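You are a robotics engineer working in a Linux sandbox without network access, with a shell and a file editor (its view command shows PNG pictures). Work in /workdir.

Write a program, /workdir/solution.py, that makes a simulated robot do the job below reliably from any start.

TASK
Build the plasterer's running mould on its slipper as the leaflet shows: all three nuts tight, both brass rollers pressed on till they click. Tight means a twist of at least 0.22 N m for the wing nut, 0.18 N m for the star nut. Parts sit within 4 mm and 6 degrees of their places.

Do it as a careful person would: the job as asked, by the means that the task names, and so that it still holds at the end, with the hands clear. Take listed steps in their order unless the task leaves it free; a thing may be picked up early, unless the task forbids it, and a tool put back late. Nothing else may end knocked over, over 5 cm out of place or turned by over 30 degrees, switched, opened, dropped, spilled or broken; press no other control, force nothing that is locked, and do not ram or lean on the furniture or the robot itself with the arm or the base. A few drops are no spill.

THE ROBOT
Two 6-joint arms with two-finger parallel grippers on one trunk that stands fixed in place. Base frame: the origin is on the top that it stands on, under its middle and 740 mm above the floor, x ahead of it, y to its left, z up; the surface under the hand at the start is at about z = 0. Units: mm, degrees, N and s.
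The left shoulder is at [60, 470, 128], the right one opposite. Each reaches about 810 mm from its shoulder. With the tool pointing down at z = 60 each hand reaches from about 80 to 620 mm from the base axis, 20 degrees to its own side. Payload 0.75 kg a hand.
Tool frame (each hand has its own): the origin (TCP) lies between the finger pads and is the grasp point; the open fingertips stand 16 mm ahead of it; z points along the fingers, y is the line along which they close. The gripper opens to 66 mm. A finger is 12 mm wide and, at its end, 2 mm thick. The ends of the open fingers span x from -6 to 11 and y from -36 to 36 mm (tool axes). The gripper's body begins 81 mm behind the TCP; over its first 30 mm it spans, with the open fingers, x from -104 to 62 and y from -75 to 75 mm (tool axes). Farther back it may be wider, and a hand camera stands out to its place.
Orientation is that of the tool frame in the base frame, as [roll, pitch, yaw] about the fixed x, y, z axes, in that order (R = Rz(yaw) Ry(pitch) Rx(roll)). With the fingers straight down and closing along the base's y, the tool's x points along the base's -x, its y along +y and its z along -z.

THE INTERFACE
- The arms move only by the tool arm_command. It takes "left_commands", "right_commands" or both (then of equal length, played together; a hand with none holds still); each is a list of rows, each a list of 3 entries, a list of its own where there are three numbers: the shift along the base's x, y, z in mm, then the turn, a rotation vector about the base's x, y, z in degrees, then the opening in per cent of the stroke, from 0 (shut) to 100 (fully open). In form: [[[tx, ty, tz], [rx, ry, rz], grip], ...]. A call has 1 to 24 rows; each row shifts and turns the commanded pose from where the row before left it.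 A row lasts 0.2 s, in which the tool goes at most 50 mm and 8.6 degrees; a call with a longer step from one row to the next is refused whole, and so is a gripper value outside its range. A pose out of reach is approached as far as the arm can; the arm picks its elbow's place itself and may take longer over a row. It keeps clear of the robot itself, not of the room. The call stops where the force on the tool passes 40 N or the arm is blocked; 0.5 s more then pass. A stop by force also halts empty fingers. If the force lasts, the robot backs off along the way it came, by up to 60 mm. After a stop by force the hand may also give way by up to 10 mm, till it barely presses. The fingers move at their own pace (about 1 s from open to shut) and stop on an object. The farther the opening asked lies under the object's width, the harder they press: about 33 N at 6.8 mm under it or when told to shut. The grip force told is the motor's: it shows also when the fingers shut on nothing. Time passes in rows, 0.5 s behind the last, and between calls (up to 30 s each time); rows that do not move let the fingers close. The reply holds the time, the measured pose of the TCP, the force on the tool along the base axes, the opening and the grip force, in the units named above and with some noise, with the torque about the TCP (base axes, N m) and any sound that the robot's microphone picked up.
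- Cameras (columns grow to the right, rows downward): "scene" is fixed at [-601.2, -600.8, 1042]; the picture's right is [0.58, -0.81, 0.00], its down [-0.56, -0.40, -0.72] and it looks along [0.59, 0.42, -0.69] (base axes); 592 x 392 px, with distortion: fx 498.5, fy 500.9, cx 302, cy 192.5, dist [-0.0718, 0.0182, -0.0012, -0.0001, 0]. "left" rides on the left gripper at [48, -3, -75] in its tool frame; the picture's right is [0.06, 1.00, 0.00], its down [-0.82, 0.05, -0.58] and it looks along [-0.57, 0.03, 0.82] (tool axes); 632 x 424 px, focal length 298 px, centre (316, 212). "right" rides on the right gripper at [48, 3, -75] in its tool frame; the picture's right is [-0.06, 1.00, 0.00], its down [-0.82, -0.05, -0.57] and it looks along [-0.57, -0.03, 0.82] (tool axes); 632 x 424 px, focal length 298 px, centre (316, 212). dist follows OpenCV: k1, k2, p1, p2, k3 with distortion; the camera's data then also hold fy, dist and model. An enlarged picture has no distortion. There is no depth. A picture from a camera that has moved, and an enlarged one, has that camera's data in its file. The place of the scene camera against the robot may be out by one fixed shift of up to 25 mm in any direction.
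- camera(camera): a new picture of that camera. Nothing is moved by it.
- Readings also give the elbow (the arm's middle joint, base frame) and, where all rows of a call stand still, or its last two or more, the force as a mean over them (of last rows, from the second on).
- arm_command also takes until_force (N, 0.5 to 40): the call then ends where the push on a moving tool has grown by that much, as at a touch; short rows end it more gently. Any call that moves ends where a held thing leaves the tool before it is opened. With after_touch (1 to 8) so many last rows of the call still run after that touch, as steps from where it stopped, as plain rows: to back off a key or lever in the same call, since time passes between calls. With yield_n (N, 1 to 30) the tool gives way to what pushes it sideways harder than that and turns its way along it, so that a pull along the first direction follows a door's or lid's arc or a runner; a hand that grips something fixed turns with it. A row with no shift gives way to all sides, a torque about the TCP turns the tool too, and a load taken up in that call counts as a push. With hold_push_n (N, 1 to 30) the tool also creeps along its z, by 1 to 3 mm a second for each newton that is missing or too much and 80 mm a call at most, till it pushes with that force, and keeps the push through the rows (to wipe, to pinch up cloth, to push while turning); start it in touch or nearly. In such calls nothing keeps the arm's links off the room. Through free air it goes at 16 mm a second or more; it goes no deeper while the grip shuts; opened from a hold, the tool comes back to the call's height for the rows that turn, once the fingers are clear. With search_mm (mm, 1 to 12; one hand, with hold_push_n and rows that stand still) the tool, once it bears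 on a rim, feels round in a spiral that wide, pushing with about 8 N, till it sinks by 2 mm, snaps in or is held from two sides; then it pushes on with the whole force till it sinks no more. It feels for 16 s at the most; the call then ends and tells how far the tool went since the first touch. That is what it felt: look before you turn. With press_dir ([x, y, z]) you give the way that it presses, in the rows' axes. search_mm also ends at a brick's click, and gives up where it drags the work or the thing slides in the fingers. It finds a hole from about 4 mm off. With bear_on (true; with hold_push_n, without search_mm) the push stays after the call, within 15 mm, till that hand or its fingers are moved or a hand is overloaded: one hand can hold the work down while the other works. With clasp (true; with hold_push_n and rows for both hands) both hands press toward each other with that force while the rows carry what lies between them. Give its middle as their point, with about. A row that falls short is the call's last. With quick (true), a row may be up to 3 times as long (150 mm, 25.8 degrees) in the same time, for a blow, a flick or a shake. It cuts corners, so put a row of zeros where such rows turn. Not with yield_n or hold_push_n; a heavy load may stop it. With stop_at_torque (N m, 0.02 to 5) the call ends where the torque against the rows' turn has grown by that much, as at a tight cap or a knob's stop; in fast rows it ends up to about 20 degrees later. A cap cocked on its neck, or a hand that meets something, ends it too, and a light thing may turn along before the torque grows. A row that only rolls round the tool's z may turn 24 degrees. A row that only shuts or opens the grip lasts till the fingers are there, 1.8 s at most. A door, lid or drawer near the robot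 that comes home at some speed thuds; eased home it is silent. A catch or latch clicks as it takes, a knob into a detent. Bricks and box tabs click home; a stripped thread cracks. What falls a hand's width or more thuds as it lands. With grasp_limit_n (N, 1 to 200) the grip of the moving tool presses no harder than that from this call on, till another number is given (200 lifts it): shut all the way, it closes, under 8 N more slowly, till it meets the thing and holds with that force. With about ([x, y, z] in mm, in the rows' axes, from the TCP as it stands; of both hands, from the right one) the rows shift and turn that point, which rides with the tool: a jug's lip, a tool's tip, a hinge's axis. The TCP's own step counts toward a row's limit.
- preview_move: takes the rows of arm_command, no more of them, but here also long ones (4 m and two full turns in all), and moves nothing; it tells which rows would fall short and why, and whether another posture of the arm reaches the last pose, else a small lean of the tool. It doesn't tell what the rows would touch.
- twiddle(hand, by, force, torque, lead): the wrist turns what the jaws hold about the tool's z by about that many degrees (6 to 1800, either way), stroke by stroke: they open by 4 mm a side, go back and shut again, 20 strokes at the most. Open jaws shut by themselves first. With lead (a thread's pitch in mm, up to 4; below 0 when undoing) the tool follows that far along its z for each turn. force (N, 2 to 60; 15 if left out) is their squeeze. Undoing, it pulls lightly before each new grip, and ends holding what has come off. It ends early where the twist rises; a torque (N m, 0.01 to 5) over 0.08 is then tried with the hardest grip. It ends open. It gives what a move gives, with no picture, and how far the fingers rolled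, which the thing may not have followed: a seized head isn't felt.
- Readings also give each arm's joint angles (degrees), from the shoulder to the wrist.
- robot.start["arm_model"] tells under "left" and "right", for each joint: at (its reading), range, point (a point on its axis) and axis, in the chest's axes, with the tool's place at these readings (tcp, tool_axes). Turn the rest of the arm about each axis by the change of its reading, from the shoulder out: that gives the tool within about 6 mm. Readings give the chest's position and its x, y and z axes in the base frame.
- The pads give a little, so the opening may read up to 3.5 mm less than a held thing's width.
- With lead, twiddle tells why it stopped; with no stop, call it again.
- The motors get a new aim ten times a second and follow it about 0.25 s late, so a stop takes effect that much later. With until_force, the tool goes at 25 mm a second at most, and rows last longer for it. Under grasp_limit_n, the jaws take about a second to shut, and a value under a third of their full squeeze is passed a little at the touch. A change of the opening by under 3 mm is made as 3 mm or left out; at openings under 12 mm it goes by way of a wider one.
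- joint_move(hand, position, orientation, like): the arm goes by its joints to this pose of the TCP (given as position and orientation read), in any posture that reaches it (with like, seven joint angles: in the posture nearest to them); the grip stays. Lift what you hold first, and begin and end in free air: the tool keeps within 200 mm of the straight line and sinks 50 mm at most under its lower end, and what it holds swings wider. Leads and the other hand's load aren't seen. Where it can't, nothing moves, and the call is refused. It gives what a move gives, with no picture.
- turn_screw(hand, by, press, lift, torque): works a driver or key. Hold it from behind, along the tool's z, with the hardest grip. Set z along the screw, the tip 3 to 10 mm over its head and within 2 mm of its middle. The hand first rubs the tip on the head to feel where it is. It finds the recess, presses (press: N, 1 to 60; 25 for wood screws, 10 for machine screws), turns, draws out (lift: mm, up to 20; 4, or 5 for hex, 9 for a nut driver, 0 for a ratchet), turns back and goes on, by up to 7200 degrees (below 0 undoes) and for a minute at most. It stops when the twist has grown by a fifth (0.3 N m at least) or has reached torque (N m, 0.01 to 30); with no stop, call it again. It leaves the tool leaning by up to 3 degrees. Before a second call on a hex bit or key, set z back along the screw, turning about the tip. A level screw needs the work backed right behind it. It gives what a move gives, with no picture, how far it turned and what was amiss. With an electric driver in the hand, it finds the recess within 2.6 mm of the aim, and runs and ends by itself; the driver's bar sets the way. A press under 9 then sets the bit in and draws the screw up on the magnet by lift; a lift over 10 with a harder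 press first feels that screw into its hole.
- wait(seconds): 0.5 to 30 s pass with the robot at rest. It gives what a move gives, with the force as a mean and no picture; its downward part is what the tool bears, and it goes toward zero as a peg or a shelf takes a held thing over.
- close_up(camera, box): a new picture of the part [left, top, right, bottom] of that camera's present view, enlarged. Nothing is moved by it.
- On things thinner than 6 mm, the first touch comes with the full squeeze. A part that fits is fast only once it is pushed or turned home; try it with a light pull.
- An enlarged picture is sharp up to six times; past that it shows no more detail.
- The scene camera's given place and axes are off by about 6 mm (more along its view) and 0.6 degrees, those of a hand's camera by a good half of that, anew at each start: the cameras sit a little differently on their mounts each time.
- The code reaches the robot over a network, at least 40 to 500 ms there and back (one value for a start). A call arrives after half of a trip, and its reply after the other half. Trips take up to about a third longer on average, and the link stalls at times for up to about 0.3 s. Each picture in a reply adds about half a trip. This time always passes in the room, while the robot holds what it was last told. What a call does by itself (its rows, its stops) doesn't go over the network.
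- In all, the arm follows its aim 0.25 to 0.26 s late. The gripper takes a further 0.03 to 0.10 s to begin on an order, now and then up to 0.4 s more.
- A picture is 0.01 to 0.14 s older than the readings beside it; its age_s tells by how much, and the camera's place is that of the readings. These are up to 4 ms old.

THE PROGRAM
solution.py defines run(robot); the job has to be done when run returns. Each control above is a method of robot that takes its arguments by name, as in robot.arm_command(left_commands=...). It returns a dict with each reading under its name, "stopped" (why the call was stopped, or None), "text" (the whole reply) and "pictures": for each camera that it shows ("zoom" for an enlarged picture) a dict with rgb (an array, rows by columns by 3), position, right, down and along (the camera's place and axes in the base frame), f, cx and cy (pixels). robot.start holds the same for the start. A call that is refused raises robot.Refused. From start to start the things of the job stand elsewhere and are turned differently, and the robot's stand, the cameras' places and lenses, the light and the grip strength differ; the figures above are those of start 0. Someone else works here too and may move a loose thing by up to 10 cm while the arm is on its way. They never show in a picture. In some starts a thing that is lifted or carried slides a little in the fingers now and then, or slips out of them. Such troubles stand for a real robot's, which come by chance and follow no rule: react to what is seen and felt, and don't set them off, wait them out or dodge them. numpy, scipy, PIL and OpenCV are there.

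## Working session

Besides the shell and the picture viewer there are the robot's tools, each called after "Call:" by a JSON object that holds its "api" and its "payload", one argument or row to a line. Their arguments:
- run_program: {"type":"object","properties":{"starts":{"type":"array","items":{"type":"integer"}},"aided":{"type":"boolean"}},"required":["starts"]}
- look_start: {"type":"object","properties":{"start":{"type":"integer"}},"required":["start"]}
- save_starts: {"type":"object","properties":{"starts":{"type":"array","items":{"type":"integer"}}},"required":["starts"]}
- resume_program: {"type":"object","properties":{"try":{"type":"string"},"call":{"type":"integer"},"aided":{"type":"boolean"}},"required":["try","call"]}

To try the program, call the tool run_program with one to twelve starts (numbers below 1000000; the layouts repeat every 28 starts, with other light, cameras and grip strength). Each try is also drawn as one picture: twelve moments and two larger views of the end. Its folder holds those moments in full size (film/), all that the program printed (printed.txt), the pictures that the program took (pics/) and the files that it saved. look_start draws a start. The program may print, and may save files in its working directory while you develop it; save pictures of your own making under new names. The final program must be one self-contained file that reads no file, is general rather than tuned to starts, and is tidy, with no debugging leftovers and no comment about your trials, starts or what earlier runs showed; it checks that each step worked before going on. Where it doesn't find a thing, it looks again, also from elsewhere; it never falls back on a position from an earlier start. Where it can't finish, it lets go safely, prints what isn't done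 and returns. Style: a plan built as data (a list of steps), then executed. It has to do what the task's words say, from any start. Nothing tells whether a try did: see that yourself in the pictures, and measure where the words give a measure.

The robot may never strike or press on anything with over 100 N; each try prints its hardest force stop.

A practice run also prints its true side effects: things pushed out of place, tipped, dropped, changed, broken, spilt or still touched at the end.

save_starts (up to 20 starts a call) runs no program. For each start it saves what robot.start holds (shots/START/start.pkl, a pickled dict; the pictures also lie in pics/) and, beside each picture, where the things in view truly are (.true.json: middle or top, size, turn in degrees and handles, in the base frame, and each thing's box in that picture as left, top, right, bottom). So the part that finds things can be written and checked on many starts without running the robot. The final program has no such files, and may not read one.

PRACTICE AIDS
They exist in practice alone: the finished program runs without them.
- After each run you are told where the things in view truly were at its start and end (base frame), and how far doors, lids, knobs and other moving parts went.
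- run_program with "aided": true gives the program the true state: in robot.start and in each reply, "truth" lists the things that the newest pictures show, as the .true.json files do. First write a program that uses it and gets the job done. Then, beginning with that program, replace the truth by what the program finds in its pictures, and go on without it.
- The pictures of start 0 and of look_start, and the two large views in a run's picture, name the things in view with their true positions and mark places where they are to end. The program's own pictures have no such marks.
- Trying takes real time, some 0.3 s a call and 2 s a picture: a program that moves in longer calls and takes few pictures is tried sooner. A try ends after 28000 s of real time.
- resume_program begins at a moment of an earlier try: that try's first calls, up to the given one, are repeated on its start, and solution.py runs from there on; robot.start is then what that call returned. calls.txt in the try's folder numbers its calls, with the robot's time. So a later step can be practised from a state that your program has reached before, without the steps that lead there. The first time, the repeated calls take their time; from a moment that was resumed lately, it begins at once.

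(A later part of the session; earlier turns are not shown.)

Call:
{"api": "run_program", "payload": {
  "starts": [3,5,10]
}}

```text
start 3: the program ran to its end; ended at 280 s after 206 calls; force stops 0; side effects: none; picture: runs/017_start3/film.png
truly, at the start (base frame, mm): mould slipper middle [159.0, 7.0, 27.0], turned -101.0 degrees; mould stock middle [215.0, 195.0, 83.0], turned -90.0 degrees; zinc template middle [161.0, 314.0, 89.0], turned -90.0 degrees; mould brace middle [172.0, -272.0, 48.0], turned -102.0 degrees; thick washer middle [26.0, -300.0, 11.0], turned -86.0 degrees; mould brace middle [289.0, -260.0, 48.0], turned -92.0 degrees; thick washer middle [28.0, -340.0, 16.0], turned -88.0 degrees; wing nut middle [68.0, -263.0, 20.0], turned -79.0 degrees; guide roller middle [173.0, 240.0, 9.0], turned -51.0 degrees; wing nut middle [65.0, -340.0, 20.0], turned -94.0 degrees; guide roller middle [120.0, 224.0, 9.0], turned -103.0 degrees; star nut middle [37.0, 264.0, 15.0], turned -55.0 degrees; masking tape roll middle [510.0, 450.0, 18.0], turned -90.0 degrees; leaflet middle [478.0, -107.0, 133.0], turned -98.0 degrees
truly, at the end (base frame, mm): mould slipper middle [159.0, 7.0, 27.0], turned -101.0 degrees; mould stock middle [215.0, 195.0, 83.0], turned -90.0 degrees; zinc template middle [161.0, 314.0, 89.0], turned -90.0 degrees; mould brace middle [172.0, -272.0, 48.0], turned -102.0 degrees; thick washer middle [26.0, -300.0, 11.0], turned -86.0 degrees; mould brace middle [289.0, -260.0, 48.0], turned -92.0 degrees; thick washer middle [28.0, -340.0, 16.0], turned -88.0 degrees; wing nut middle [68.0, -263.0, 20.0], turned -79.0 degrees; guide roller middle [173.0, 240.0, 9.0], turned -51.0 degrees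; wing nut middle [65.0, -340.0, 20.0], turned -94.0 degrees; guide roller middle [120.0, 224.0, 9.0], turned -103.0 degrees; star nut middle [37.0, 264.0, 15.0], turned -55.0 degrees; masking tape roll middle [510.0, 450.0, 18.0], turned -90.0 degrees; leaflet middle [478.0, -107.0, 133.0], turned -98.0 degrees

start 5: the program ran to its end; ended at 256 s after 206 calls; force stops 0; side effects: none; picture: runs/017_start5/film.png
truly, at the start (base frame, mm): mould slipper middle [216.0, -59.0, 27.0], turned -96.0 degrees; mould stock middle [215.0, 195.0, 83.0], turned -90.0 degrees; zinc template middle [161.0, 314.0, 89.0], turned -90.0 degrees; mould brace middle [133.0, -307.0, 48.0], turned -80.0 degrees; thick washer middle [12.0, -260.0, 21.0], turned -90.0 degrees; mould brace middle [201.0, -327.0, 48.0], turned -106.0 degrees; thick washer middle [15.0, -323.0, 16.0], turned -111.0 degrees; wing nut middle [80.0, -251.0, 20.0], turned -75.0 degrees; guide roller middle [101.0, 123.0, 9.0], turned -91.0 degrees; wing nut middle [61.0, -337.0, 20.0], turned -114.0 degrees; guide roller middle [99.0, 267.0, 9.0], turned -109.0 degrees; star nut middle [12.0, 298.0, 15.0], turned -115.0 degrees; masking tape roll middle [510.0, 450.0, 18.0], turned -90.0 degrees; leaflet middle [480.0, -161.0, 133.0], turned -95.0 degrees
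truly, at the end (base frame, mm): mould slipper middle [216.0, -59.0, 27.0], turned -96.0 degrees; mould stock middle [215.0, 195.0, 83.0], turned -90.0 degrees; zinc template middle [161.0, 314.0, 89.0], turned -90.0 degrees; mould brace middle [133.0, -307.0, 48.0], turned -80.0 degrees; thick washer middle [12.0, -260.0, 21.0], turned -90.0 degrees; mould brace middle [201.0, -327.0, 48.0], turned -106.0 degrees; thick washer middle [15.0, -323.0, 16.0], turned -111.0 degrees; wing nut middle [80.0, -251.0, 20.0], turned -75.0 degrees; guide roller middle [101.0, 123.0, 9.0], turned -91.0 degrees; wing nut middle [61.0, -337.0, 20.0], turned -114.0 degrees; guide roller middle [99.0, 267.0, 9.0], turned -109.0 degrees; star nut middle [12.0, 298.0, 15.0], turned -115.0 degrees; masking tape roll middle [510.0, 450.0, 18.0], turned -90.0 degrees; leaflet middle [480.0, -161.0, 133.0], turned -95.0 degrees

start 10: the program ran to its end; ended at 257 s after 206 calls; force stops 0; side effects: none; picture: runs/017_start10/film.png
truly, at the start (base frame, mm): mould slipper middle [216.0, -32.0, 27.0], turned -75.0 degrees; mould stock middle [215.0, 195.0, 83.0], turned -90.0 degrees; zinc template middle [161.0, 314.0, 89.0], turned -90.0 degrees; mould brace middle [164.0, -344.0, 48.0], turned -78.0 degrees; thick washer middle [12.0, -260.0, 21.0], turned -90.0 degrees; mould brace middle [241.0, -318.0, 48.0], turned -90.0 degrees; thick washer middle [12.0, -318.0, 11.0], turned -88.0 degrees; wing nut middle [53.0, -270.0, 20.0], turned -66.0 degrees; guide roller middle [113.0, 199.0, 9.0], turned -75.0 degrees; wing nut middle [76.0, -333.0, 20.0], turned -102.0 degrees; guide roller middle [155.0, 153.0, 9.0], turned -73.0 degrees; star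 nut middle [113.0, 250.0, 15.0], turned -78.0 degrees; masking tape roll middle [510.0, 450.0, 18.0], turned -90.0 degrees; leaflet middle [458.0, -107.0, 133.0], turned -101.0 degrees
truly, at the end (base frame, mm): mould slipper middle [216.0, -32.0, 27.0], turned -75.0 degrees; mould stock middle [215.0, 195.0, 83.0], turned -90.0 degrees; zinc template middle [161.0, 314.0, 89.0], turned -90.0 degrees; mould brace middle [164.0, -344.0, 48.0], turned -78.0 degrees; thick washer middle [12.0, -260.0, 21.0], turned -90.0 degrees; mould brace middle [241.0, -318.0, 48.0], turned -90.0 degrees; thick washer middle [12.0, -318.0, 11.0], turned -88.0 degrees; wing nut middle [53.0, -270.0, 20.0], turned -66.0 degrees; guide roller middle [113.0, 199.0, 9.0], turned -75.0 degrees; wing nut middle [76.0, -333.0, 20.0], turned -102.0 degrees; guide roller middle [155.0, 153.0, 9.0], turned -73.0 degrees; star nut middle [113.0, 250.0, 15.0], turned -78.0 degrees; masking tape roll middle [510.0, 450.0, 18.0], turned -90.0 degrees; leaflet middle [458.0, -107.0, 133.0], turned -101.0 degrees
```

```bash
cd /workdir && ls && wc -l src/*.py *.py && cat mk.sh && cat src/a_geom.py src/b_shapes.py
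```

```text
__pycache__
batch.py
dev.py
dev2.py
devhooks.py
em.pkl
em0.py
em1.py
exp1.py
exp2.py
exp3.py
fit.pkl
fr.py
lay.py
lg.sh
lib0.py
lib1.py
mk.sh
mont.py
off.py
old
ov.py
p1.txt
p2.txt
par.pkl
pics
prep.py
probe1.py
runs
self.pkl
shapefit.py
shots
solution.py
src
start0
t1.py
t2.py
v
   138 src/a_geom.py
   200 src/b_shapes.py
   221 src/c_sight.py
    69 src/d_belief.py
   179 src/e_arm.py
   224 src/f_cell.py
   193 src/g_hands.py
    10 batch.py
    23 dev.py
    63 dev2.py
    84 devhooks.py
    15 em0.py
    26 em1.py
    30 exp1.py
    39 exp2.py
    18 exp3.py
    18 fr.py
    20 lay.py
    58 lib0.py
    40 lib1.py
    15 mont.py
    36 off.py
     6 ov.py
    26 prep.py
    14 probe1.py
    52 shapefit.py
  1326 solution.py
    11 t1.py
    12 t2.py
  3166 total
#!/bin/bash
# mk.sh [extra files]: build solution.py from the parts
cd /workdir; cat src/*.py "$@" > solution.py; python3 -m py_compile solution.py && python3 -m pyflakes solution.py 2>/dev/null | head
from collections import namedtuple

import cv2
import numpy as np
from scipy.linalg import block_diag
from scipy.spatial.transform import Rotation

X, Y, Z = np.eye(3)


# ---------------------------------------------------------------- geometry

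def turn(vector):
    """Rotation matrix of a rotation vector in degrees."""
    return cv2.Rodrigues(np.radians(np.array(vector, float)))[0]


def turn_of(matrix):
    """Rotation vector in degrees of a rotation matrix."""
    return Rotation.from_matrix(matrix).as_rotvec(degrees=True)


def pose(place=(0, 0, 0), axes=None):
    T = np.eye(4)
    T[:3, 3] = place
    if axes is not None:
        T[:3, :3] = axes
    return T


def flat(x, y, z=0.0, heading=0.0):
    """An upright pose."""
    return pose((x, y, z), turn(Z * heading))


def inv(T):
    return pose(-T[:3, :3].T @ T[:3, 3], T[:3, :3].T)


def at(T, points):
    return np.asarray(points, float) @ T[:3, :3].T + T[:3, 3]


def moved(T, shift):
    return pose(T[:3, 3] + shift, T[:3, :3])


def nudge(step):
    """The pose of six numbers: a shift in mm and a turn in degrees."""
    return pose(step[:3], turn(step[3:]))


def step_of(T):
    return np.r_[T[:3, 3], turn_of(T[:3, :3])]


def blend(A, B, share):
    return pose(A[:3, 3] + share * (B[:3, 3] - A[:3, 3]),
                turn(share * turn_of(B[:3, :3] @ A[:3, :3].T)) @ A[:3, :3])


def norm(v):
    return float(np.linalg.norm(v))


def unit(v):
    return v / np.maximum(np.linalg.norm(v, axis=-1, keepdims=True), 1e-9)


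def wrap(angle, period=360.0):
    return (angle + period / 2) % period - period / 2


def bearing(v):
    return float(np.degrees(np.arctan2(v[1], v[0])))


def heading_of(T):
    return bearing(T[:3, 1]) - 90


def tilt_of(T):
    return float(np.degrees(np.arccos(np.clip(abs(T[2, 2]), 0, 1))))


def downward(heading, lean=0.0, roll=0.0):
    """Tool axes with the fingers down and the camera looking along the heading.
    A positive lean swings the fingertips back, towards the camera's side."""
    return turn(Z * heading) @ turn(X * roll) @ turn(Y * (lean + 180))


def twists(T):
    """Base-frame twists (about the origin, in radians) of the six small steps of a frame."""
    R = T[:3, :3]
    G = np.zeros((6, 6))
    G[:3, :3] = R
    G[3:, 3:] = np.radians(R)
    G[:3, 3:] = np.cross(T[:3, 3], G[3:, 3:].T).T
    return G


# ---------------------------------------------------------------- the arms' kinematics

UPPER_ARM = np.array([60.0, 0.0, 300.0])
FOREARM, HAND_LENGTH = 300.0, 199.7
JOINT_LOW = np.array([-76.4, -98.0, 20.0, -170.0, 8.0, -171.0])
JOINT_HIGH = np.array([76.4, 66.0, 174.0, 170.0, 123.0, 171.0])


def forward(shoulder, q):
    """The tool's pose, and each joint's point and axis."""
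    R1 = turn(Z * q[0])
    elbow = shoulder + R1 @ turn(Y * q[1]) @ UPPER_ARM
    R3 = R1 @ turn(Y * (q[1] + q[2] - 90))
    wrist = elbow + R3[:, 0] * FOREARM
    R5 = R3 @ turn(X * q[3]) @ turn(Y * q[4])
    T = pose(wrist + R5[:, 0] * HAND_LENGTH, R5 @ turn(X * q[5]) @ turn(Y * 90))
    points = np.array([shoulder, shoulder, elbow, wrist, wrist, wrist])
    axes = np.array([Z, R1[:, 1], R1[:, 1], R3[:, 0], R5[:, 1], R5[:, 0]])
    return T, points, axes


def inverse(shoulder, T):
    """The joint angles of a tool pose; out of reach, the arm is stretched towards it."""
    w = T[:3, 3] - T[:3, 2] * HAND_LENGTH - shoulder
    swing, far, upper = bearing(w), norm(w), norm(UPPER_ARM)
    inner = np.degrees(np.arccos(np.clip((upper ** 2 + far ** 2 - FOREARM ** 2) / (2 * upper * far), -1, 1)))
    bend = np.degrees(np.arccos(np.clip((far ** 2 - upper ** 2 - FOREARM ** 2) / (2 * upper * FOREARM), -1, 1)))
    crank = bearing(UPPER_ARM[[2, 0]])
    lift, elbow = bearing((w[2], norm(w[:2]))) - inner - crank, bend + crank
    M = (turn(Z * swing) @ turn(Y * (lift + elbow - 90))).T @ T[:3, :3] @ turn(Y * -90)
    pitch = np.degrees(np.arccos(np.clip(M[0, 0], -1, 1)))
    return np.array([swing, lift, elbow, bearing((-M[2, 0], M[1, 0])), pitch, bearing((M[0, 2], M[0, 1]))])


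def joint_room(q):
    """Degrees left to the nearest joint limit."""
    return float(min((q - JOINT_LOW).min(), (JOINT_HIGH - q).min()))


# ---------------------------------------------------------------- the things' shapes

BENCH, WOOD, PALE, STEEL, ZINC, GREEN, BRASS, BLACK, HOLE, ROBOT, PAPER = range(11)
BLUNT, SHARP, LIDS = range(3)


class Solid:
    """A convex solid between two rings of corners. It shows no edges, all, or only those of its lids."""

    def __init__(self, low, high, stuff, sharp=SHARP):
        low, high = np.array(low, float), np.array(high, float)
        n = len(low)
        self.corners = np.vstack([low, high])
        self.stuff, self.sharp = stuff, sharp
        self.middle = self.corners.mean(0)
        self.low, self.high = self.corners.min(0), self.corners.max(0)
        self.radius = np.linalg.norm(self.corners - self.middle, axis=1).max()
        low2, high2 = np.roll(low, -1, 0), np.roll(high, -1, 0)
        normals = unit(np.vstack([np.cross(low, low2).sum(0), np.cross(high, high2).sum(0),
                                  np.cross(high2 - low, high - low2)]))
        spots = np.vstack([low.mean(0), high.mean(0), (low + low2 + high + high2) / 4])
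        self.normals = normals * np.sign(((spots - self.middle) * normals).sum(1))[:, None]
        self.offsets = (self.normals * spots).sum(1)
        i = np.arange(n)
        j = (i + 1) % n
        self.ends = np.vstack([np.c_[i, j], np.c_[i + n, j + n], np.c_[j, j + n]])
        self.faces = np.vstack([np.c_[0 * i, i + 2], np.c_[0 * i + 1, i + 2], np.c_[i + 2, j + 2]])
        self.creased = (self.normals[self.faces[:, 0]] * self.normals[self.faces[:, 1]]).sum(1) < 0.6

    def hit(self, eye, rays):
        """How far along each ray it is met (inf where missed), and on which face."""
        towards = rays @ self.normals.T
        towards[np.abs(towards) < 1e-9] = 1e-9
        t = (self.offsets - self.normals @ eye) / towards
        entering = np.where(towards < 0, t, -np.inf)
        face, near = entering.argmax(1), entering.max(1)
        met = (near < np.where(towards > 0, t, np.inf).min(1)) & (near > 0)
        return np.where(met, near, np.inf), face


def prism(outline, axis, low, high, stuff, sharp=SHARP):
    return Solid(np.insert(np.array(outline, float), axis, low, 1),
                 np.insert(np.array(outline, float), axis, high, 1), stuff, sharp)


def box(xs, ys, zs, stuff, sharp=SHARP):
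    return prism([(xs[0], ys[0]), (xs[1], ys[0]), (xs[1], ys[1]), (xs[0], ys[1])], 2, *zs, stuff, sharp)


def post(x, y, zs, radius, stuff, top_radius=None, sides=20, sharp=SHARP):
    a = np.arange(sides) * 2 * np.pi / sides
    ring = np.c_[np.cos(a), np.sin(a), 0 * a] * (1 + 3.3 / sides ** 2)
    return Solid(ring * radius + (x, y, zs[0]), ring * (top_radius or radius) + (x, y, zs[1]), stuff, sharp)


def pin(x, y, zs, radius, stuff, chamfer=1.3):
    neck = zs[1] - chamfer
    return [post(x, y, (zs[0], neck), radius, stuff, sharp=BLUNT),
            post(x, y, (neck, zs[1]), radius, stuff, radius - chamfer, sharp=LIDS)]


def hole(x, y, z, radius):
    return post(x, y, (z - 0.02, z + 0.02), radius, HOLE, sharp=LIDS)


def profile(levels, back, ys, stuff):
    """A plate with a straight back edge; levels are (z, x) points up its moulded front edge."""
    return [prism([(x0, z0), (back, z0), (back, z1), (x1, z1)], 1, *ys, stuff)
            for (z0, x0), (z1, x1) in zip(levels, levels[1:]) if z1 > z0]


def slipper_shape(L=140, W=58, H=22, mx=25.4, my=9.4, mc=0, sx=42, sy=107, sr=4, sh=53, dy=43.8, dr=4, dh=38, px=-50,
                  py=115, pr=4, ph=34.5):
    solids = [box((-W, W), (-L, L), (0, H), WOOD), box((mc - mx, mc + mx), (-my, my), (H - 0.02, H + 0.02), HOLE, LIDS)]
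    for s in (1, -1):
        solids += pin(sx, s * sy, (H, sh), sr, STEEL) + pin(sx, s * dy, (H, dh), dr, PALE)
        solids += pin(px, s * py, (H, ph), pr, STEEL)
    return solids


def stock_shape(L=55, T=9, H=124.5, sx=12, sr=3.5, sh=140, tx=25, td=18, a=17.2, b=-36, c=27.5, d=82.3, e=102.3):
    levels = [(0, -L), (a, -L), (a, b), (c, b), (29, -26), (36, -14), (48, -5), (61, -1), (d, 0), (d, -14),
              (93, -17), (101, -27), (e, -37), (e, -L), (H, -L)]
    return (profile(levels, L, (-T, T), WOOD) + [box((-tx, tx), (-T, T), (2 - td, 0), WOOD), box((2 - tx, tx - 2), (2 - T, T - 2), (-td, 2 - td), WOOD, BLUNT)]
            + pin(sx, 0, (H, sh), sr, STEEL))


def template_shape(f=-55, k=26, y0=-12, y1=-9.5, z0=0, H=126, tb=-30, th=149, fx=-4, fy=9, hx=12, hr=4, d=79.7, e=99.5,
                   ft=2.5):
    levels = [(z0, f), (16, f), (16, -40), (26, -40), (28, -28), (34, -17), (46, -8), (60, -4), (d, -3), (d, -17),
              (91, -21), (98, -29), (e, -39), (e, f), (H, f)]
    return (profile(levels, k, (y0, y1), ZINC) + [box((f, tb), (y0, y1), (H, th), ZINC),
            box((fx, k), (y1, fy), (H - ft, H), ZINC), hole(hx, 0, H, hr)])


def brace_shape(L=56, W=14, F=11.6, T=7.9, H=95, U=42.5, a=-15.6, b=3.6, c=68, d=94.9, h1=22.1, h2=-41.1, hr=4.5):
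    return [box((-W, W), (-L, L), (0, F), WOOD), box((-T, T), (U, L), (F, H), WOOD),
            prism([(a, F), (b, F), (U, c), (U, d)], 0, -T, T, WOOD), hole(0, h1, F, hr), hole(0, h2, F, hr)]


def washer_shape(r=10.5, h=5, hr=4.8):
    return [post(0, 0, (0, h), r, STEEL, sides=24, sharp=LIDS), hole(0, 0, h, hr), hole(0, 0, 0, hr)]


def wing_shape(r=7.5, h=10.5, hr=4.2, t=1.8, w=20.6, top=22.5, a=13, b=18.5, c=19, d=14, e=9, f=3):
    outline = np.array([(6.5, f), (12, f + 1.5), (18, e), (w, d), (w, c), (b, top), (a, top - .6), (6.5, h)])
    return [post(0, 0, (0, h), r, STEEL, sharp=LIDS), hole(0, 0, h, hr)] + [
        prism(outline * (s, 1), 0, -t, t, STEEL) for s in (1, -1)]


def star_shape(r=7.5, h=17, top=27.5, c=11.5, l=5.5, core=13.9):
    lobes = [post(c * np.cos(a), c * np.sin(a), (h, top), l, BLACK, sides=14) for a in np.radians(np.arange(0, 360, 60))]
    return lobes + [post(0, 0, (0, h), r, BLACK), post(0, 0, (h, top), core, BLACK)]


def roller_shape(r=12, h=15.5, top=18, tr=5):
    return [post(0, 0, (0, h), r, BRASS, sides=28), post(0, 0, (h, top), r, BRASS, tr, sides=28)]


def tray_shape(W=60, L=75, H=8, px=-28, py=40, pr=7.5, ph=18, qr=3, qh=24):
    solids = [box((-W, W), (-L, L), (0, H), GREEN)]
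    for s in (1, -1):
        solids += [post(px, s * py, (H, ph), pr, GREEN, sharp=BLUNT)] + pin(px, s * py, (ph, qh), qr, STEEL)
    return solids


def socket_shape(L=62, W=31.5, H=22):
    return [box((-L, L), (-W, W), (0, H), GREEN)]


def hanger_shape(x0=-27, x1=49, y0=-21, y1=37, H=8, a=-60, b=32.6, c=-22, d=-6, e=12.5, f=-4, g=26, w=9):
    return [box((x0, x1), (y0, y1), (0, H), GREEN), box((a, b), (c, d), (0, e), GREEN),
            box((f, g), (-w, w), (H, 137.5), GREEN)] + pin(12, 0, (137.5, 147), 2.7, STEEL)


def leaflet_shape():
    return [prism([(-96, 0), (-93, 0), (60, 263), (57, 265)], 1, -210, 210, PAPER),
            prism([(-93, 0), (96, 0), (60, 263)], 1, -205, 205, PAPER, BLUNT)]


def trunk_shape():
    solids = [post(0, 0, (0, 80), 48, ROBOT, sides=12, sharp=BLUNT), post(-8, 0, (80, 700), 28, ROBOT, sides=8, sharp=BLUNT)]
    for y in (470, -470):
        solids += [post(60, y, (0, 14), 104, ROBOT, sides=8, sharp=BLUNT),
                   post(60, y, (14, 150), 58, ROBOT, sides=12, sharp=BLUNT),
                   box((-125, 0), (y - 45, y + 45), (0, 75), ROBOT, BLUNT)]
    return solids


def finger_shape(opening):
    """Both fingers in the tool's frame."""
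    solids = []
    for side in (1, -1):
        rings = [[(x, side * (opening / 2 + y), z) for x, y in ((x0, y0), (x1, y0), (x1, y1), (x0, y1))]
                 for x0, x1, y0, y1, z in ((-1.84, 8.15, 0, 1.37, 15.5), (-20.2, 18.35, 5.1, 23.5, -35),
                                           (-24, 27, 4, 27, -43), (-28, 30, 4, 28, -58), (-22, 22, 4, 24, -78))]
        solids += [Solid(a, b, ROBOT, BLUNT if k else SHARP) for k, (a, b) in enumerate(zip(rings, rings[1:]))]
    return solids


HAND = [box((-30, 30), (-75, 75), (-104, -78), ROBOT, BLUNT), box((28, 63), (-18, 18), (-100, -66), ROBOT, BLUNT),
        prism([(-30, -112), (-72, -92), (-104, -104), (-98, -142), (-30, -140)], 1, -24, 24, ROBOT, BLUNT),
        box((-30, 30), (-30, 30), (-225, -104), ROBOT, BLUNT)]
LINK = [box((-25, 320), (-27, 27), (-27, 27), ROBOT, BLUNT)]


def skin(solids, spacing):
    """Points all over the surfaces of some solids."""
    def divide(a, b):
        return np.linspace(a, b, int(np.linalg.norm(b - a, axis=-1).max() / spacing) + 2)

    points = []
    for solid in solids:
        rings = solid.corners.reshape(2, -1, 3)
        rims = np.concatenate([divide(rings[:, k - 1], rings[:, k])[1:] for k in range(rings.shape[1])])
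        middles = rings.mean(1)
        points += [divide(rims[:, 0], rims[:, 1])] + [divide(rims[:, k], 0 * rims[:, k] + middles[k]) for k in (0, 1)]
    points = np.vstack([p.reshape(-1, 3) for p in points])
    return points[np.unique(np.floor(points / (0.5 * spacing)), axis=0, return_index=True)[1]]


def gaps(points, bodies, within):
    """Each point's distance from the nearest of some (solids, pose) bodies, as far as it is within that much."""
    gap = np.full(len(points), float(within))
    for solids, T in bodies:
        local = (points - T[:3, 3]) @ T[:3, :3]
        low, high = np.array([solid.low for solid in solids]), np.array([solid.high for solid in solids])
        close = np.flatnonzero(((local > low.min(0) - within) & (local < high.max(0) + within)).all(1))
        if not len(close):
            continue
        local = local[close]
        for k in np.flatnonzero(((local.max(0) > low - within) & (local.min(0) < high + within)).all(1)):
            boxed = np.sqrt((np.maximum(np.maximum(low[k] - local, local - high[k]), 0) ** 2).sum(1))
            near = np.flatnonzero(boxed < within)
            if len(near) and solids[k].stuff != HOLE:
                planes = (local[near] @ solids[k].normals.T - solids[k].offsets).max(1)
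                gap[close[near]] = np.minimum(gap[close[near]], np.where(planes > 0, np.maximum(planes, boxed[near]), planes))
    return gap
```

```bash
cd /workdir && cat src/c_sight.py src/d_belief.py
```

```text
# ---------------------------------------------------------------- seeing

class Picture:
    """A picture with its lens. The camera's axes are right, down and along."""

    def __init__(self, data):
        self.rgb = np.ascontiguousarray(data["rgb"])
        self.f = float(data["f"])
        self.centre = np.array([data["cx"], data["cy"]], float) - 0.5
        self.size = np.array(self.rgb.shape[1::-1])
        axes = Rotation.from_matrix(np.array([data["right"], data["down"], data["along"]]).T).as_matrix()
        self.told = pose(data["position"], axes)
        self.smooth = cv2.GaussianBlur(self.rgb.astype(np.float32), (0, 0), 0.6)

    def project(self, camera, points):
        p = at(inv(camera), points)
        return self.centre + self.f * p[..., :2] / np.maximum(p[..., 2:], 1.0), p[..., 2]

    def rays(self, camera, pixels):
        """Base-frame rays, each one unit deep."""
        d = (np.asarray(pixels, float) - self.centre) / self.f
        return np.concatenate([d, np.ones_like(d[..., :1])], -1) @ camera[:3, :3].T

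    def on_level(self, camera, pixels, z):
        rays = self.rays(camera, pixels)
        return camera[:3, 3] + rays * ((z - camera[2, 3]) / np.minimum(rays[..., 2:], -1e-3))

    def holds(self, pixels, margin=0):
        return ((pixels >= margin) & (pixels <= self.size - 1 - margin)).all(-1)


def sample(image, pixels):
    pixels = pixels.astype(np.float32)
    return cv2.remap(image, pixels[..., 0], pixels[..., 1], cv2.INTER_LINEAR, borderMode=cv2.BORDER_REPLICATE)


def cast(bodies, eye, rays):
    """What each ray meets first among (solids, pose) bodies: depth, body, stuff and face normal."""
    depth = np.full(len(rays), np.inf)
    which = np.full(len(rays), -1)
    stuff = np.full(len(rays), BENCH)
    normal = np.tile(Z, (len(rays), 1))
    for k, (solids, T) in enumerate(bodies):
        local, start = rays @ T[:3, :3], at(inv(T), eye)
        directions = unit(local)
        for solid in solids if len(rays) else ():
            away = solid.middle - start
            slack = away @ away - solid.radius ** 2
            near = np.flatnonzero(directions @ away > np.sqrt(slack)) if slack > 0 else np.arange(len(rays))
            if len(near):
                t, face = solid.hit(start, local[near])
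                first = t < depth[near] - 1e-4
                near = near[first]
                depth[near], which[near], stuff[near] = t[first], k, solid.stuff
                normal[near] = solid.normals[face[first]] @ T[:3, :3].T
    return depth, which, stuff, normal


class Outline:
    """Points on the edges that a body should show among others, with the stuffs on their near and far sides."""

    def __init__(self, picture, camera, body, others, spacing=4.0):
        eye, found, (solids, T) = camera[:3, 3], [np.zeros((0, 6))], body
        start = at(inv(T), eye)
        for solid in solids:
            front = (solid.normals @ start > solid.offsets)[solid.faces]
            shown = (front[:, 0] != front[:, 1]) | (front[:, 0] & solid.creased)
            edges = np.flatnonzero(front[:, 0] & (solid.faces[:, 0] < 2) if solid.sharp == LIDS else shown)
            if solid.sharp == BLUNT or not len(edges):
                continue
            ends = at(T, solid.corners)[solid.ends[edges]]
            pixels, depth = picture.project(camera, ends)
            length = np.minimum(np.linalg.norm(pixels[:, 1] - pixels[:, 0], axis=1), 1500) * (depth.max(1) > 15)
            counts = np.diff(np.r_[0, np.floor(np.cumsum(length) / spacing + 0.5)]).astype(int)
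            e = np.repeat(np.arange(len(edges)), counts)
            share = (np.arange(len(e)) - np.repeat(np.cumsum(counts) - counts, counts) + 0.5) / counts[e]
            along = ends[e, 1] - ends[e, 0]
            found.append(np.c_[ends[e, 0] + share[:, None] * along, unit(along)])
        found = np.vstack(found)
        found = found[at(inv(camera), found[:, :3])[:, 2] > 15]
        found = found[picture.holds(picture.project(camera, found[:, :3])[0], 4)]
        points, n = found[:, :3], len(found)
        pixels, depth = picture.project(camera, points)
        tangent = unit(picture.project(camera, points + 0.1 * found[:, 3:6])[0] - pixels)
        across = tangent[:, ::-1] * (1, -1)
        probes = pixels + np.array([0, -0.7, 0.7, -2.5, 2.5, -5, 5])[:, None, None] * across
        far, _, stuff, normal = (a.reshape(7, n, *a.shape[1:]) for a in
                                 cast([body] + others, eye, picture.rays(camera, probes.reshape(-1, 2))))
        plain = (stuff[1] == stuff[3]) & (stuff[2] == stuff[4])
        same = (stuff[1] == stuff[2]) & (((normal[1] * normal[2]).sum(1) > 0.6) | np.isin(stuff[1], (BLACK, BRASS, ROBOT)))
        keep = (far[0] > depth - 0.6) & plain & ~same & ((stuff != ROBOT).all(0) | (solids[0].stuff == ROBOT))
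        swap = (far[2] < far[1])[keep, None]
        self.points, self.pixels, self.depth = points[keep], pixels[keep], depth[keep]
        self.across = np.where(swap, -across[keep], across[keep])
        self.stuff = np.where(swap, stuff[2:0:-1, keep].T, stuff[1:3, keep].T)


# Typical log(red / green), log(blue / green) and log brightness of each stuff.
TINTS = np.array([[0.17, -0.38, 5.1], [0.52, -0.43, 4.5], [0.3, -0.4, 4.9], [0.03, -0.05, 4.8], [0.03, -0.05, 4.5],
                  [-0.2, -0.22, 4.5], [0.35, -1.1, 4.7], [0.05, -0.03, 3.4], [0.2, -0.2, 3.2], [0.05, -0.1, 2.8],
                  [0.04, -0.1, 5.3]])
SURE_SHADE = np.isin(np.arange(len(TINTS)), (BLACK, HOLE, ROBOT))


def tints(rgb):
    logs = np.log(rgb + 8.0)
    return np.stack([logs[..., 0] - logs[..., 1], logs[..., 2] - logs[..., 1], np.log(rgb.mean(-1) + 12.0)], -1)


def edge_merit(near, far, stuff):
    """How well the tints on both sides of an edge (points by trials by 3) suit the stuffs there; 0 to 1.
    A thing's own tint with its shadow beyond suits as well."""
    change, expected = far - near, TINTS[stuff[:, 1]] - TINTS[stuff[:, 0]]
    shaded = SURE_SHADE[stuff].any(1)
    colour = expected[:, :2] * ~shaded[:, None]
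    size = np.linalg.norm(colour, axis=1)
    hue = (change[..., :2] * unit(colour)[:, None]).sum(-1) / np.clip(0.45 * size, 0.07, 0.2)[:, None]
    shade = np.where(shaded[:, None], change[..., 2] * np.sign(expected[:, 2:]) / 0.6, np.abs(change[..., 2]) / 0.3)
    share = np.where(size > 0.12, 0.65, 0.0)[:, None]
    likeness = np.exp(-((near[..., :2] - TINTS[stuff[:, :1], :2]) ** 2).sum(-1) / 0.06) * ~shaded[:, None]
    shadow = likeness * np.tanh(-change[..., 2] / 0.4)
    return np.maximum(share * np.tanh(hue) + (1 - share) * np.tanh(shade), shadow.clip(0))


def edge_profiles(picture, outline, reach):
    """Merit and steepness at half-pixel steps across each outline point."""
    steps = np.arange(-2 * reach - 3, 2 * reach + 4) / 2
    spots = outline.pixels[:, None] + steps[None, :, None] * outline.across[:, None]
    along = (outline.across[:, ::-1] * (1, -1))[:, None]
    rgb = sum(sample(picture.smooth, spots + k * along) for k in (-1.2, 0, 1.2)) / 3
    tint = tints(rgb)
    merit = edge_merit(tint[:, :-6], tint[:, 6:], outline.stuff) * picture.holds(spots[:, 3:-3], 1)
    return steps[3:-3], merit, np.linalg.norm(rgb[:, 4:-2] - rgb[:, 2:-4], axis=2)


def find_edges(picture, outline, reach):
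    """How far across each outline point its edge lies, in pixels, and how clear that edge is."""
    steps, merit, steep = edge_profiles(picture, outline, reach)
    peak = (steep[:, 1:-1] >= steep[:, :-2]) & (steep[:, 1:-1] > steep[:, 2:])
    rating = merit[:, 1:-1] * peak * np.tanh(steep[:, 1:-1] / 12) * (steep[:, 1:-1] / steep.max(1, keepdims=True).clip(1)) ** 0.3
    best = (rating * (1 - 0.4 * (steps[1:-1] / reach) ** 2)).argmax(1)
    rows = np.arange(len(best))
    a, b, c = (steep[rows, best + k] for k in range(3))
    return steps[best + 1] + 0.25 * (a - c) / np.minimum(a - 2 * b + c, -1e-6).clip(None, -np.abs(a - c) / 2), rating[rows, best]


def pixel_rows(picture, camera, points):
    """How each point's column and row change with each base-frame twist of its body."""
    p = at(inv(camera), points)
    g = (np.eye(3)[:2] - (p[:, :2] / p[:, 2:])[:, :, None] * Z) * (picture.f / p[:, 2, None, None]) @ camera[:3, :3].T
    return np.concatenate([g, np.cross(points[:, None], g)], 2)


def edge_rows(picture, camera, points, across):
    return np.einsum("ni,nij->nj", across, pixel_rows(picture, camera, points))


def seek(picture, outline, spread, rng, tries=1500):
    """The best match of an outline whose pixels move by spread @ z, for z of unit variance: an annealed search."""
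    chosen = rng.permutation(len(outline.pixels))[:220]
    pixels, across, stuff = outline.pixels[chosen, None], outline.across[chosen, None], outline.stuff[chosen]
    _, sizes, ways = np.linalg.svd(spread[chosen].reshape(2 * len(chosen), -1), full_matrices=False)
    sizes = sizes / np.sqrt(len(chosen))
    ways, sizes = ways[sizes > 0.3][:9], sizes[sizes > 0.3][:9]
    if not len(sizes):
        return np.zeros(spread.shape[2])
    basis = spread[chosen] @ ways.T
    z = rng.normal(size=(2 * tries, len(sizes))) * 1.15
    z[0] = 0
    gaps = np.geomspace(max(sizes[0] / 3.5, 2.0), 1.3, 6)
    for gap in gaps:
        tint = tints(cv2.GaussianBlur(picture.smooth, (0, 0), 0.45 * gap))
        spots = pixels + (basis @ z.T).transpose(0, 2, 1)
        merit = edge_merit(sample(tint, spots - gap * across), sample(tint, spots + gap * across), stuff)
        score = np.where(picture.holds(spots), merit, 0.3).mean(0) - 0.004 * (z ** 2).sum(1)
        best = z[np.argsort(-score)[:tries // 25]]
        jitter = np.minimum(0.8 * gap / sizes, 0.7) * rng.uniform(0.15, 1, (tries, 1))
        z = np.vstack([best, best[rng.integers(len(best), size=tries)] + rng.normal(size=(tries, len(sizes))) * jitter])
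    return best[0] @ ways


Match = namedtuple("Match", "step weight quality count")


def match(picture, camera, body, others, spread, rng):
    """Fit a body to a picture's edges, by a step from its pose that has the covariance spread beforehand.
    Gives that step, the information that the edges hold about it, and the share of them that was seen."""
    solids, T = body
    step, root, prior = np.zeros(6), np.linalg.cholesky(spread), np.linalg.inv(spread)

    def outline(spacing):
        return Outline(picture, camera, (solids, T @ nudge(step)), others, spacing)

    edges = outline(6.0)
    if len(edges.points) < 8:
        return None
    scale = picture.f / np.median(edges.depth)
    spacing = np.clip(len(edges.points) / 40, 2.5, 12)
    for share in (1.0, 0.3):
        swing = pixel_rows(picture, camera, edges.points) @ twists(T @ nudge(step)) @ root * share
        if len(swing) >= 8 and np.sqrt((swing ** 2).sum((1, 2)).mean()) > 2.0:
            step = step + share * root @ seek(picture, edges, swing, rng)
            edges = outline(spacing)
    blur = np.hypot(0.45, 0.12 * scale)
    for reach in (7, 5, 4, 3.5):
        edges = outline(spacing)
        if len(edges.points) < 12:
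            return None
        offsets, clear = find_edges(picture, edges, int(np.ceil(reach * blur)))
        rows = edge_rows(picture, camera, edges.points, edges.across) @ twists(T @ nudge(step))
        change = np.zeros(6)
        for width in (0.7 * reach, 0.5 * reach, 0.4 * reach):
            misses = (offsets - rows @ change) / blur
            weights = clear / (1 + (misses / width) ** 2) ** 2 / blur ** 2 * min(1, 40 / len(rows))
            weight = rows.T @ (rows * weights[:, None])
            change = np.linalg.solve(weight + prior, rows.T @ (weights * offsets) - prior @ step)
        step = step + change
    telling = np.where(edges.stuff[:, 0] == edges.stuff[:, 1], 0.3, 1.0)
    return Match(step, weight, float(np.average((clear > 0.25) & (np.abs(misses) < 2), weights=telling)), telling.sum())


# ---------------------------------------------------------------- what is known

class Belief:
    """One Gaussian estimate of the arms' errors, the cameras' mounts and the things' poses."""

    def __init__(self):
        self.cov, self.members = np.zeros((0, 0)), []

    def enrol(self, member, spreads):
        self.members.append(member)
        self.cov = block_diag(self.cov, np.diag(np.square(spreads)))
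        return slice(len(self.cov) - len(spreads), len(self.cov))

    def between(self, body, frame):
        """How the unknowns move a body against a frame, as steps in the body's own axes."""
        return np.linalg.solve(twists(body.pose), body.rows() - (0 if frame is None else frame.rows()))

    def spread(self, body, frame, play=(0.12, 0.12, 0.12, 0.06, 0.06, 0.06)):
        rows = self.between(body, frame)
        return rows @ self.cov @ rows.T + np.diag(np.square(play))

    def learn(self, body, frame, spread, step, weight):
        """Take in that the body stands that step off against the frame."""
        lever = self.cov @ self.between(body, frame).T
        change = lever @ np.linalg.solve(spread, step)
        self.cov -= lever @ np.linalg.solve(np.eye(6) + weight @ spread, weight) @ lever.T
        self.cov = (self.cov + self.cov.T) / 2
        for member in self.members:
            member.correct(change[member.slots])


class Body:
    """Solids that rest on the bench (no parent), on another body or in a hand."""

    def __init__(self, belief, name, solids):
        self.belief, self.name, self.solids = belief, name, solids
        self.parent, self.local, self.known = None, np.eye(4), False
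        self.slots = belief.enrol(self, np.zeros(6))

    @property
    def pose(self):
        return self.local if self.parent is None else self.parent.pose @ self.local

    @property
    def shape(self):
        return self.solids, self.pose

    def rows(self):
        rows = np.zeros((6, len(self.belief.cov))) if self.parent is None else self.parent.rows()
        rows[:, self.slots] += twists(self.pose)
        return rows

    def correct(self, step):
        self.local = self.local @ nudge(step)

    def put(self, parent, T, spreads, frame=None):
        """Start afresh from this pose, unsure by the spreads along and about a frame's axes."""
        self.parent, self.known = parent, True
        self.local = T if parent is None else inv(parent.pose) @ T
        self.belief.cov[self.slots] = self.belief.cov[:, self.slots] = 0
        self.loosen(spreads, frame)

    def loosen(self, spreads, frame=None):
        root = np.diag(np.array(spreads, float))
        if frame is not None:
            root = np.linalg.solve(twists(self.pose), twists(frame) @ root)
        self.belief.cov[self.slots, self.slots] += root @ root.T
```

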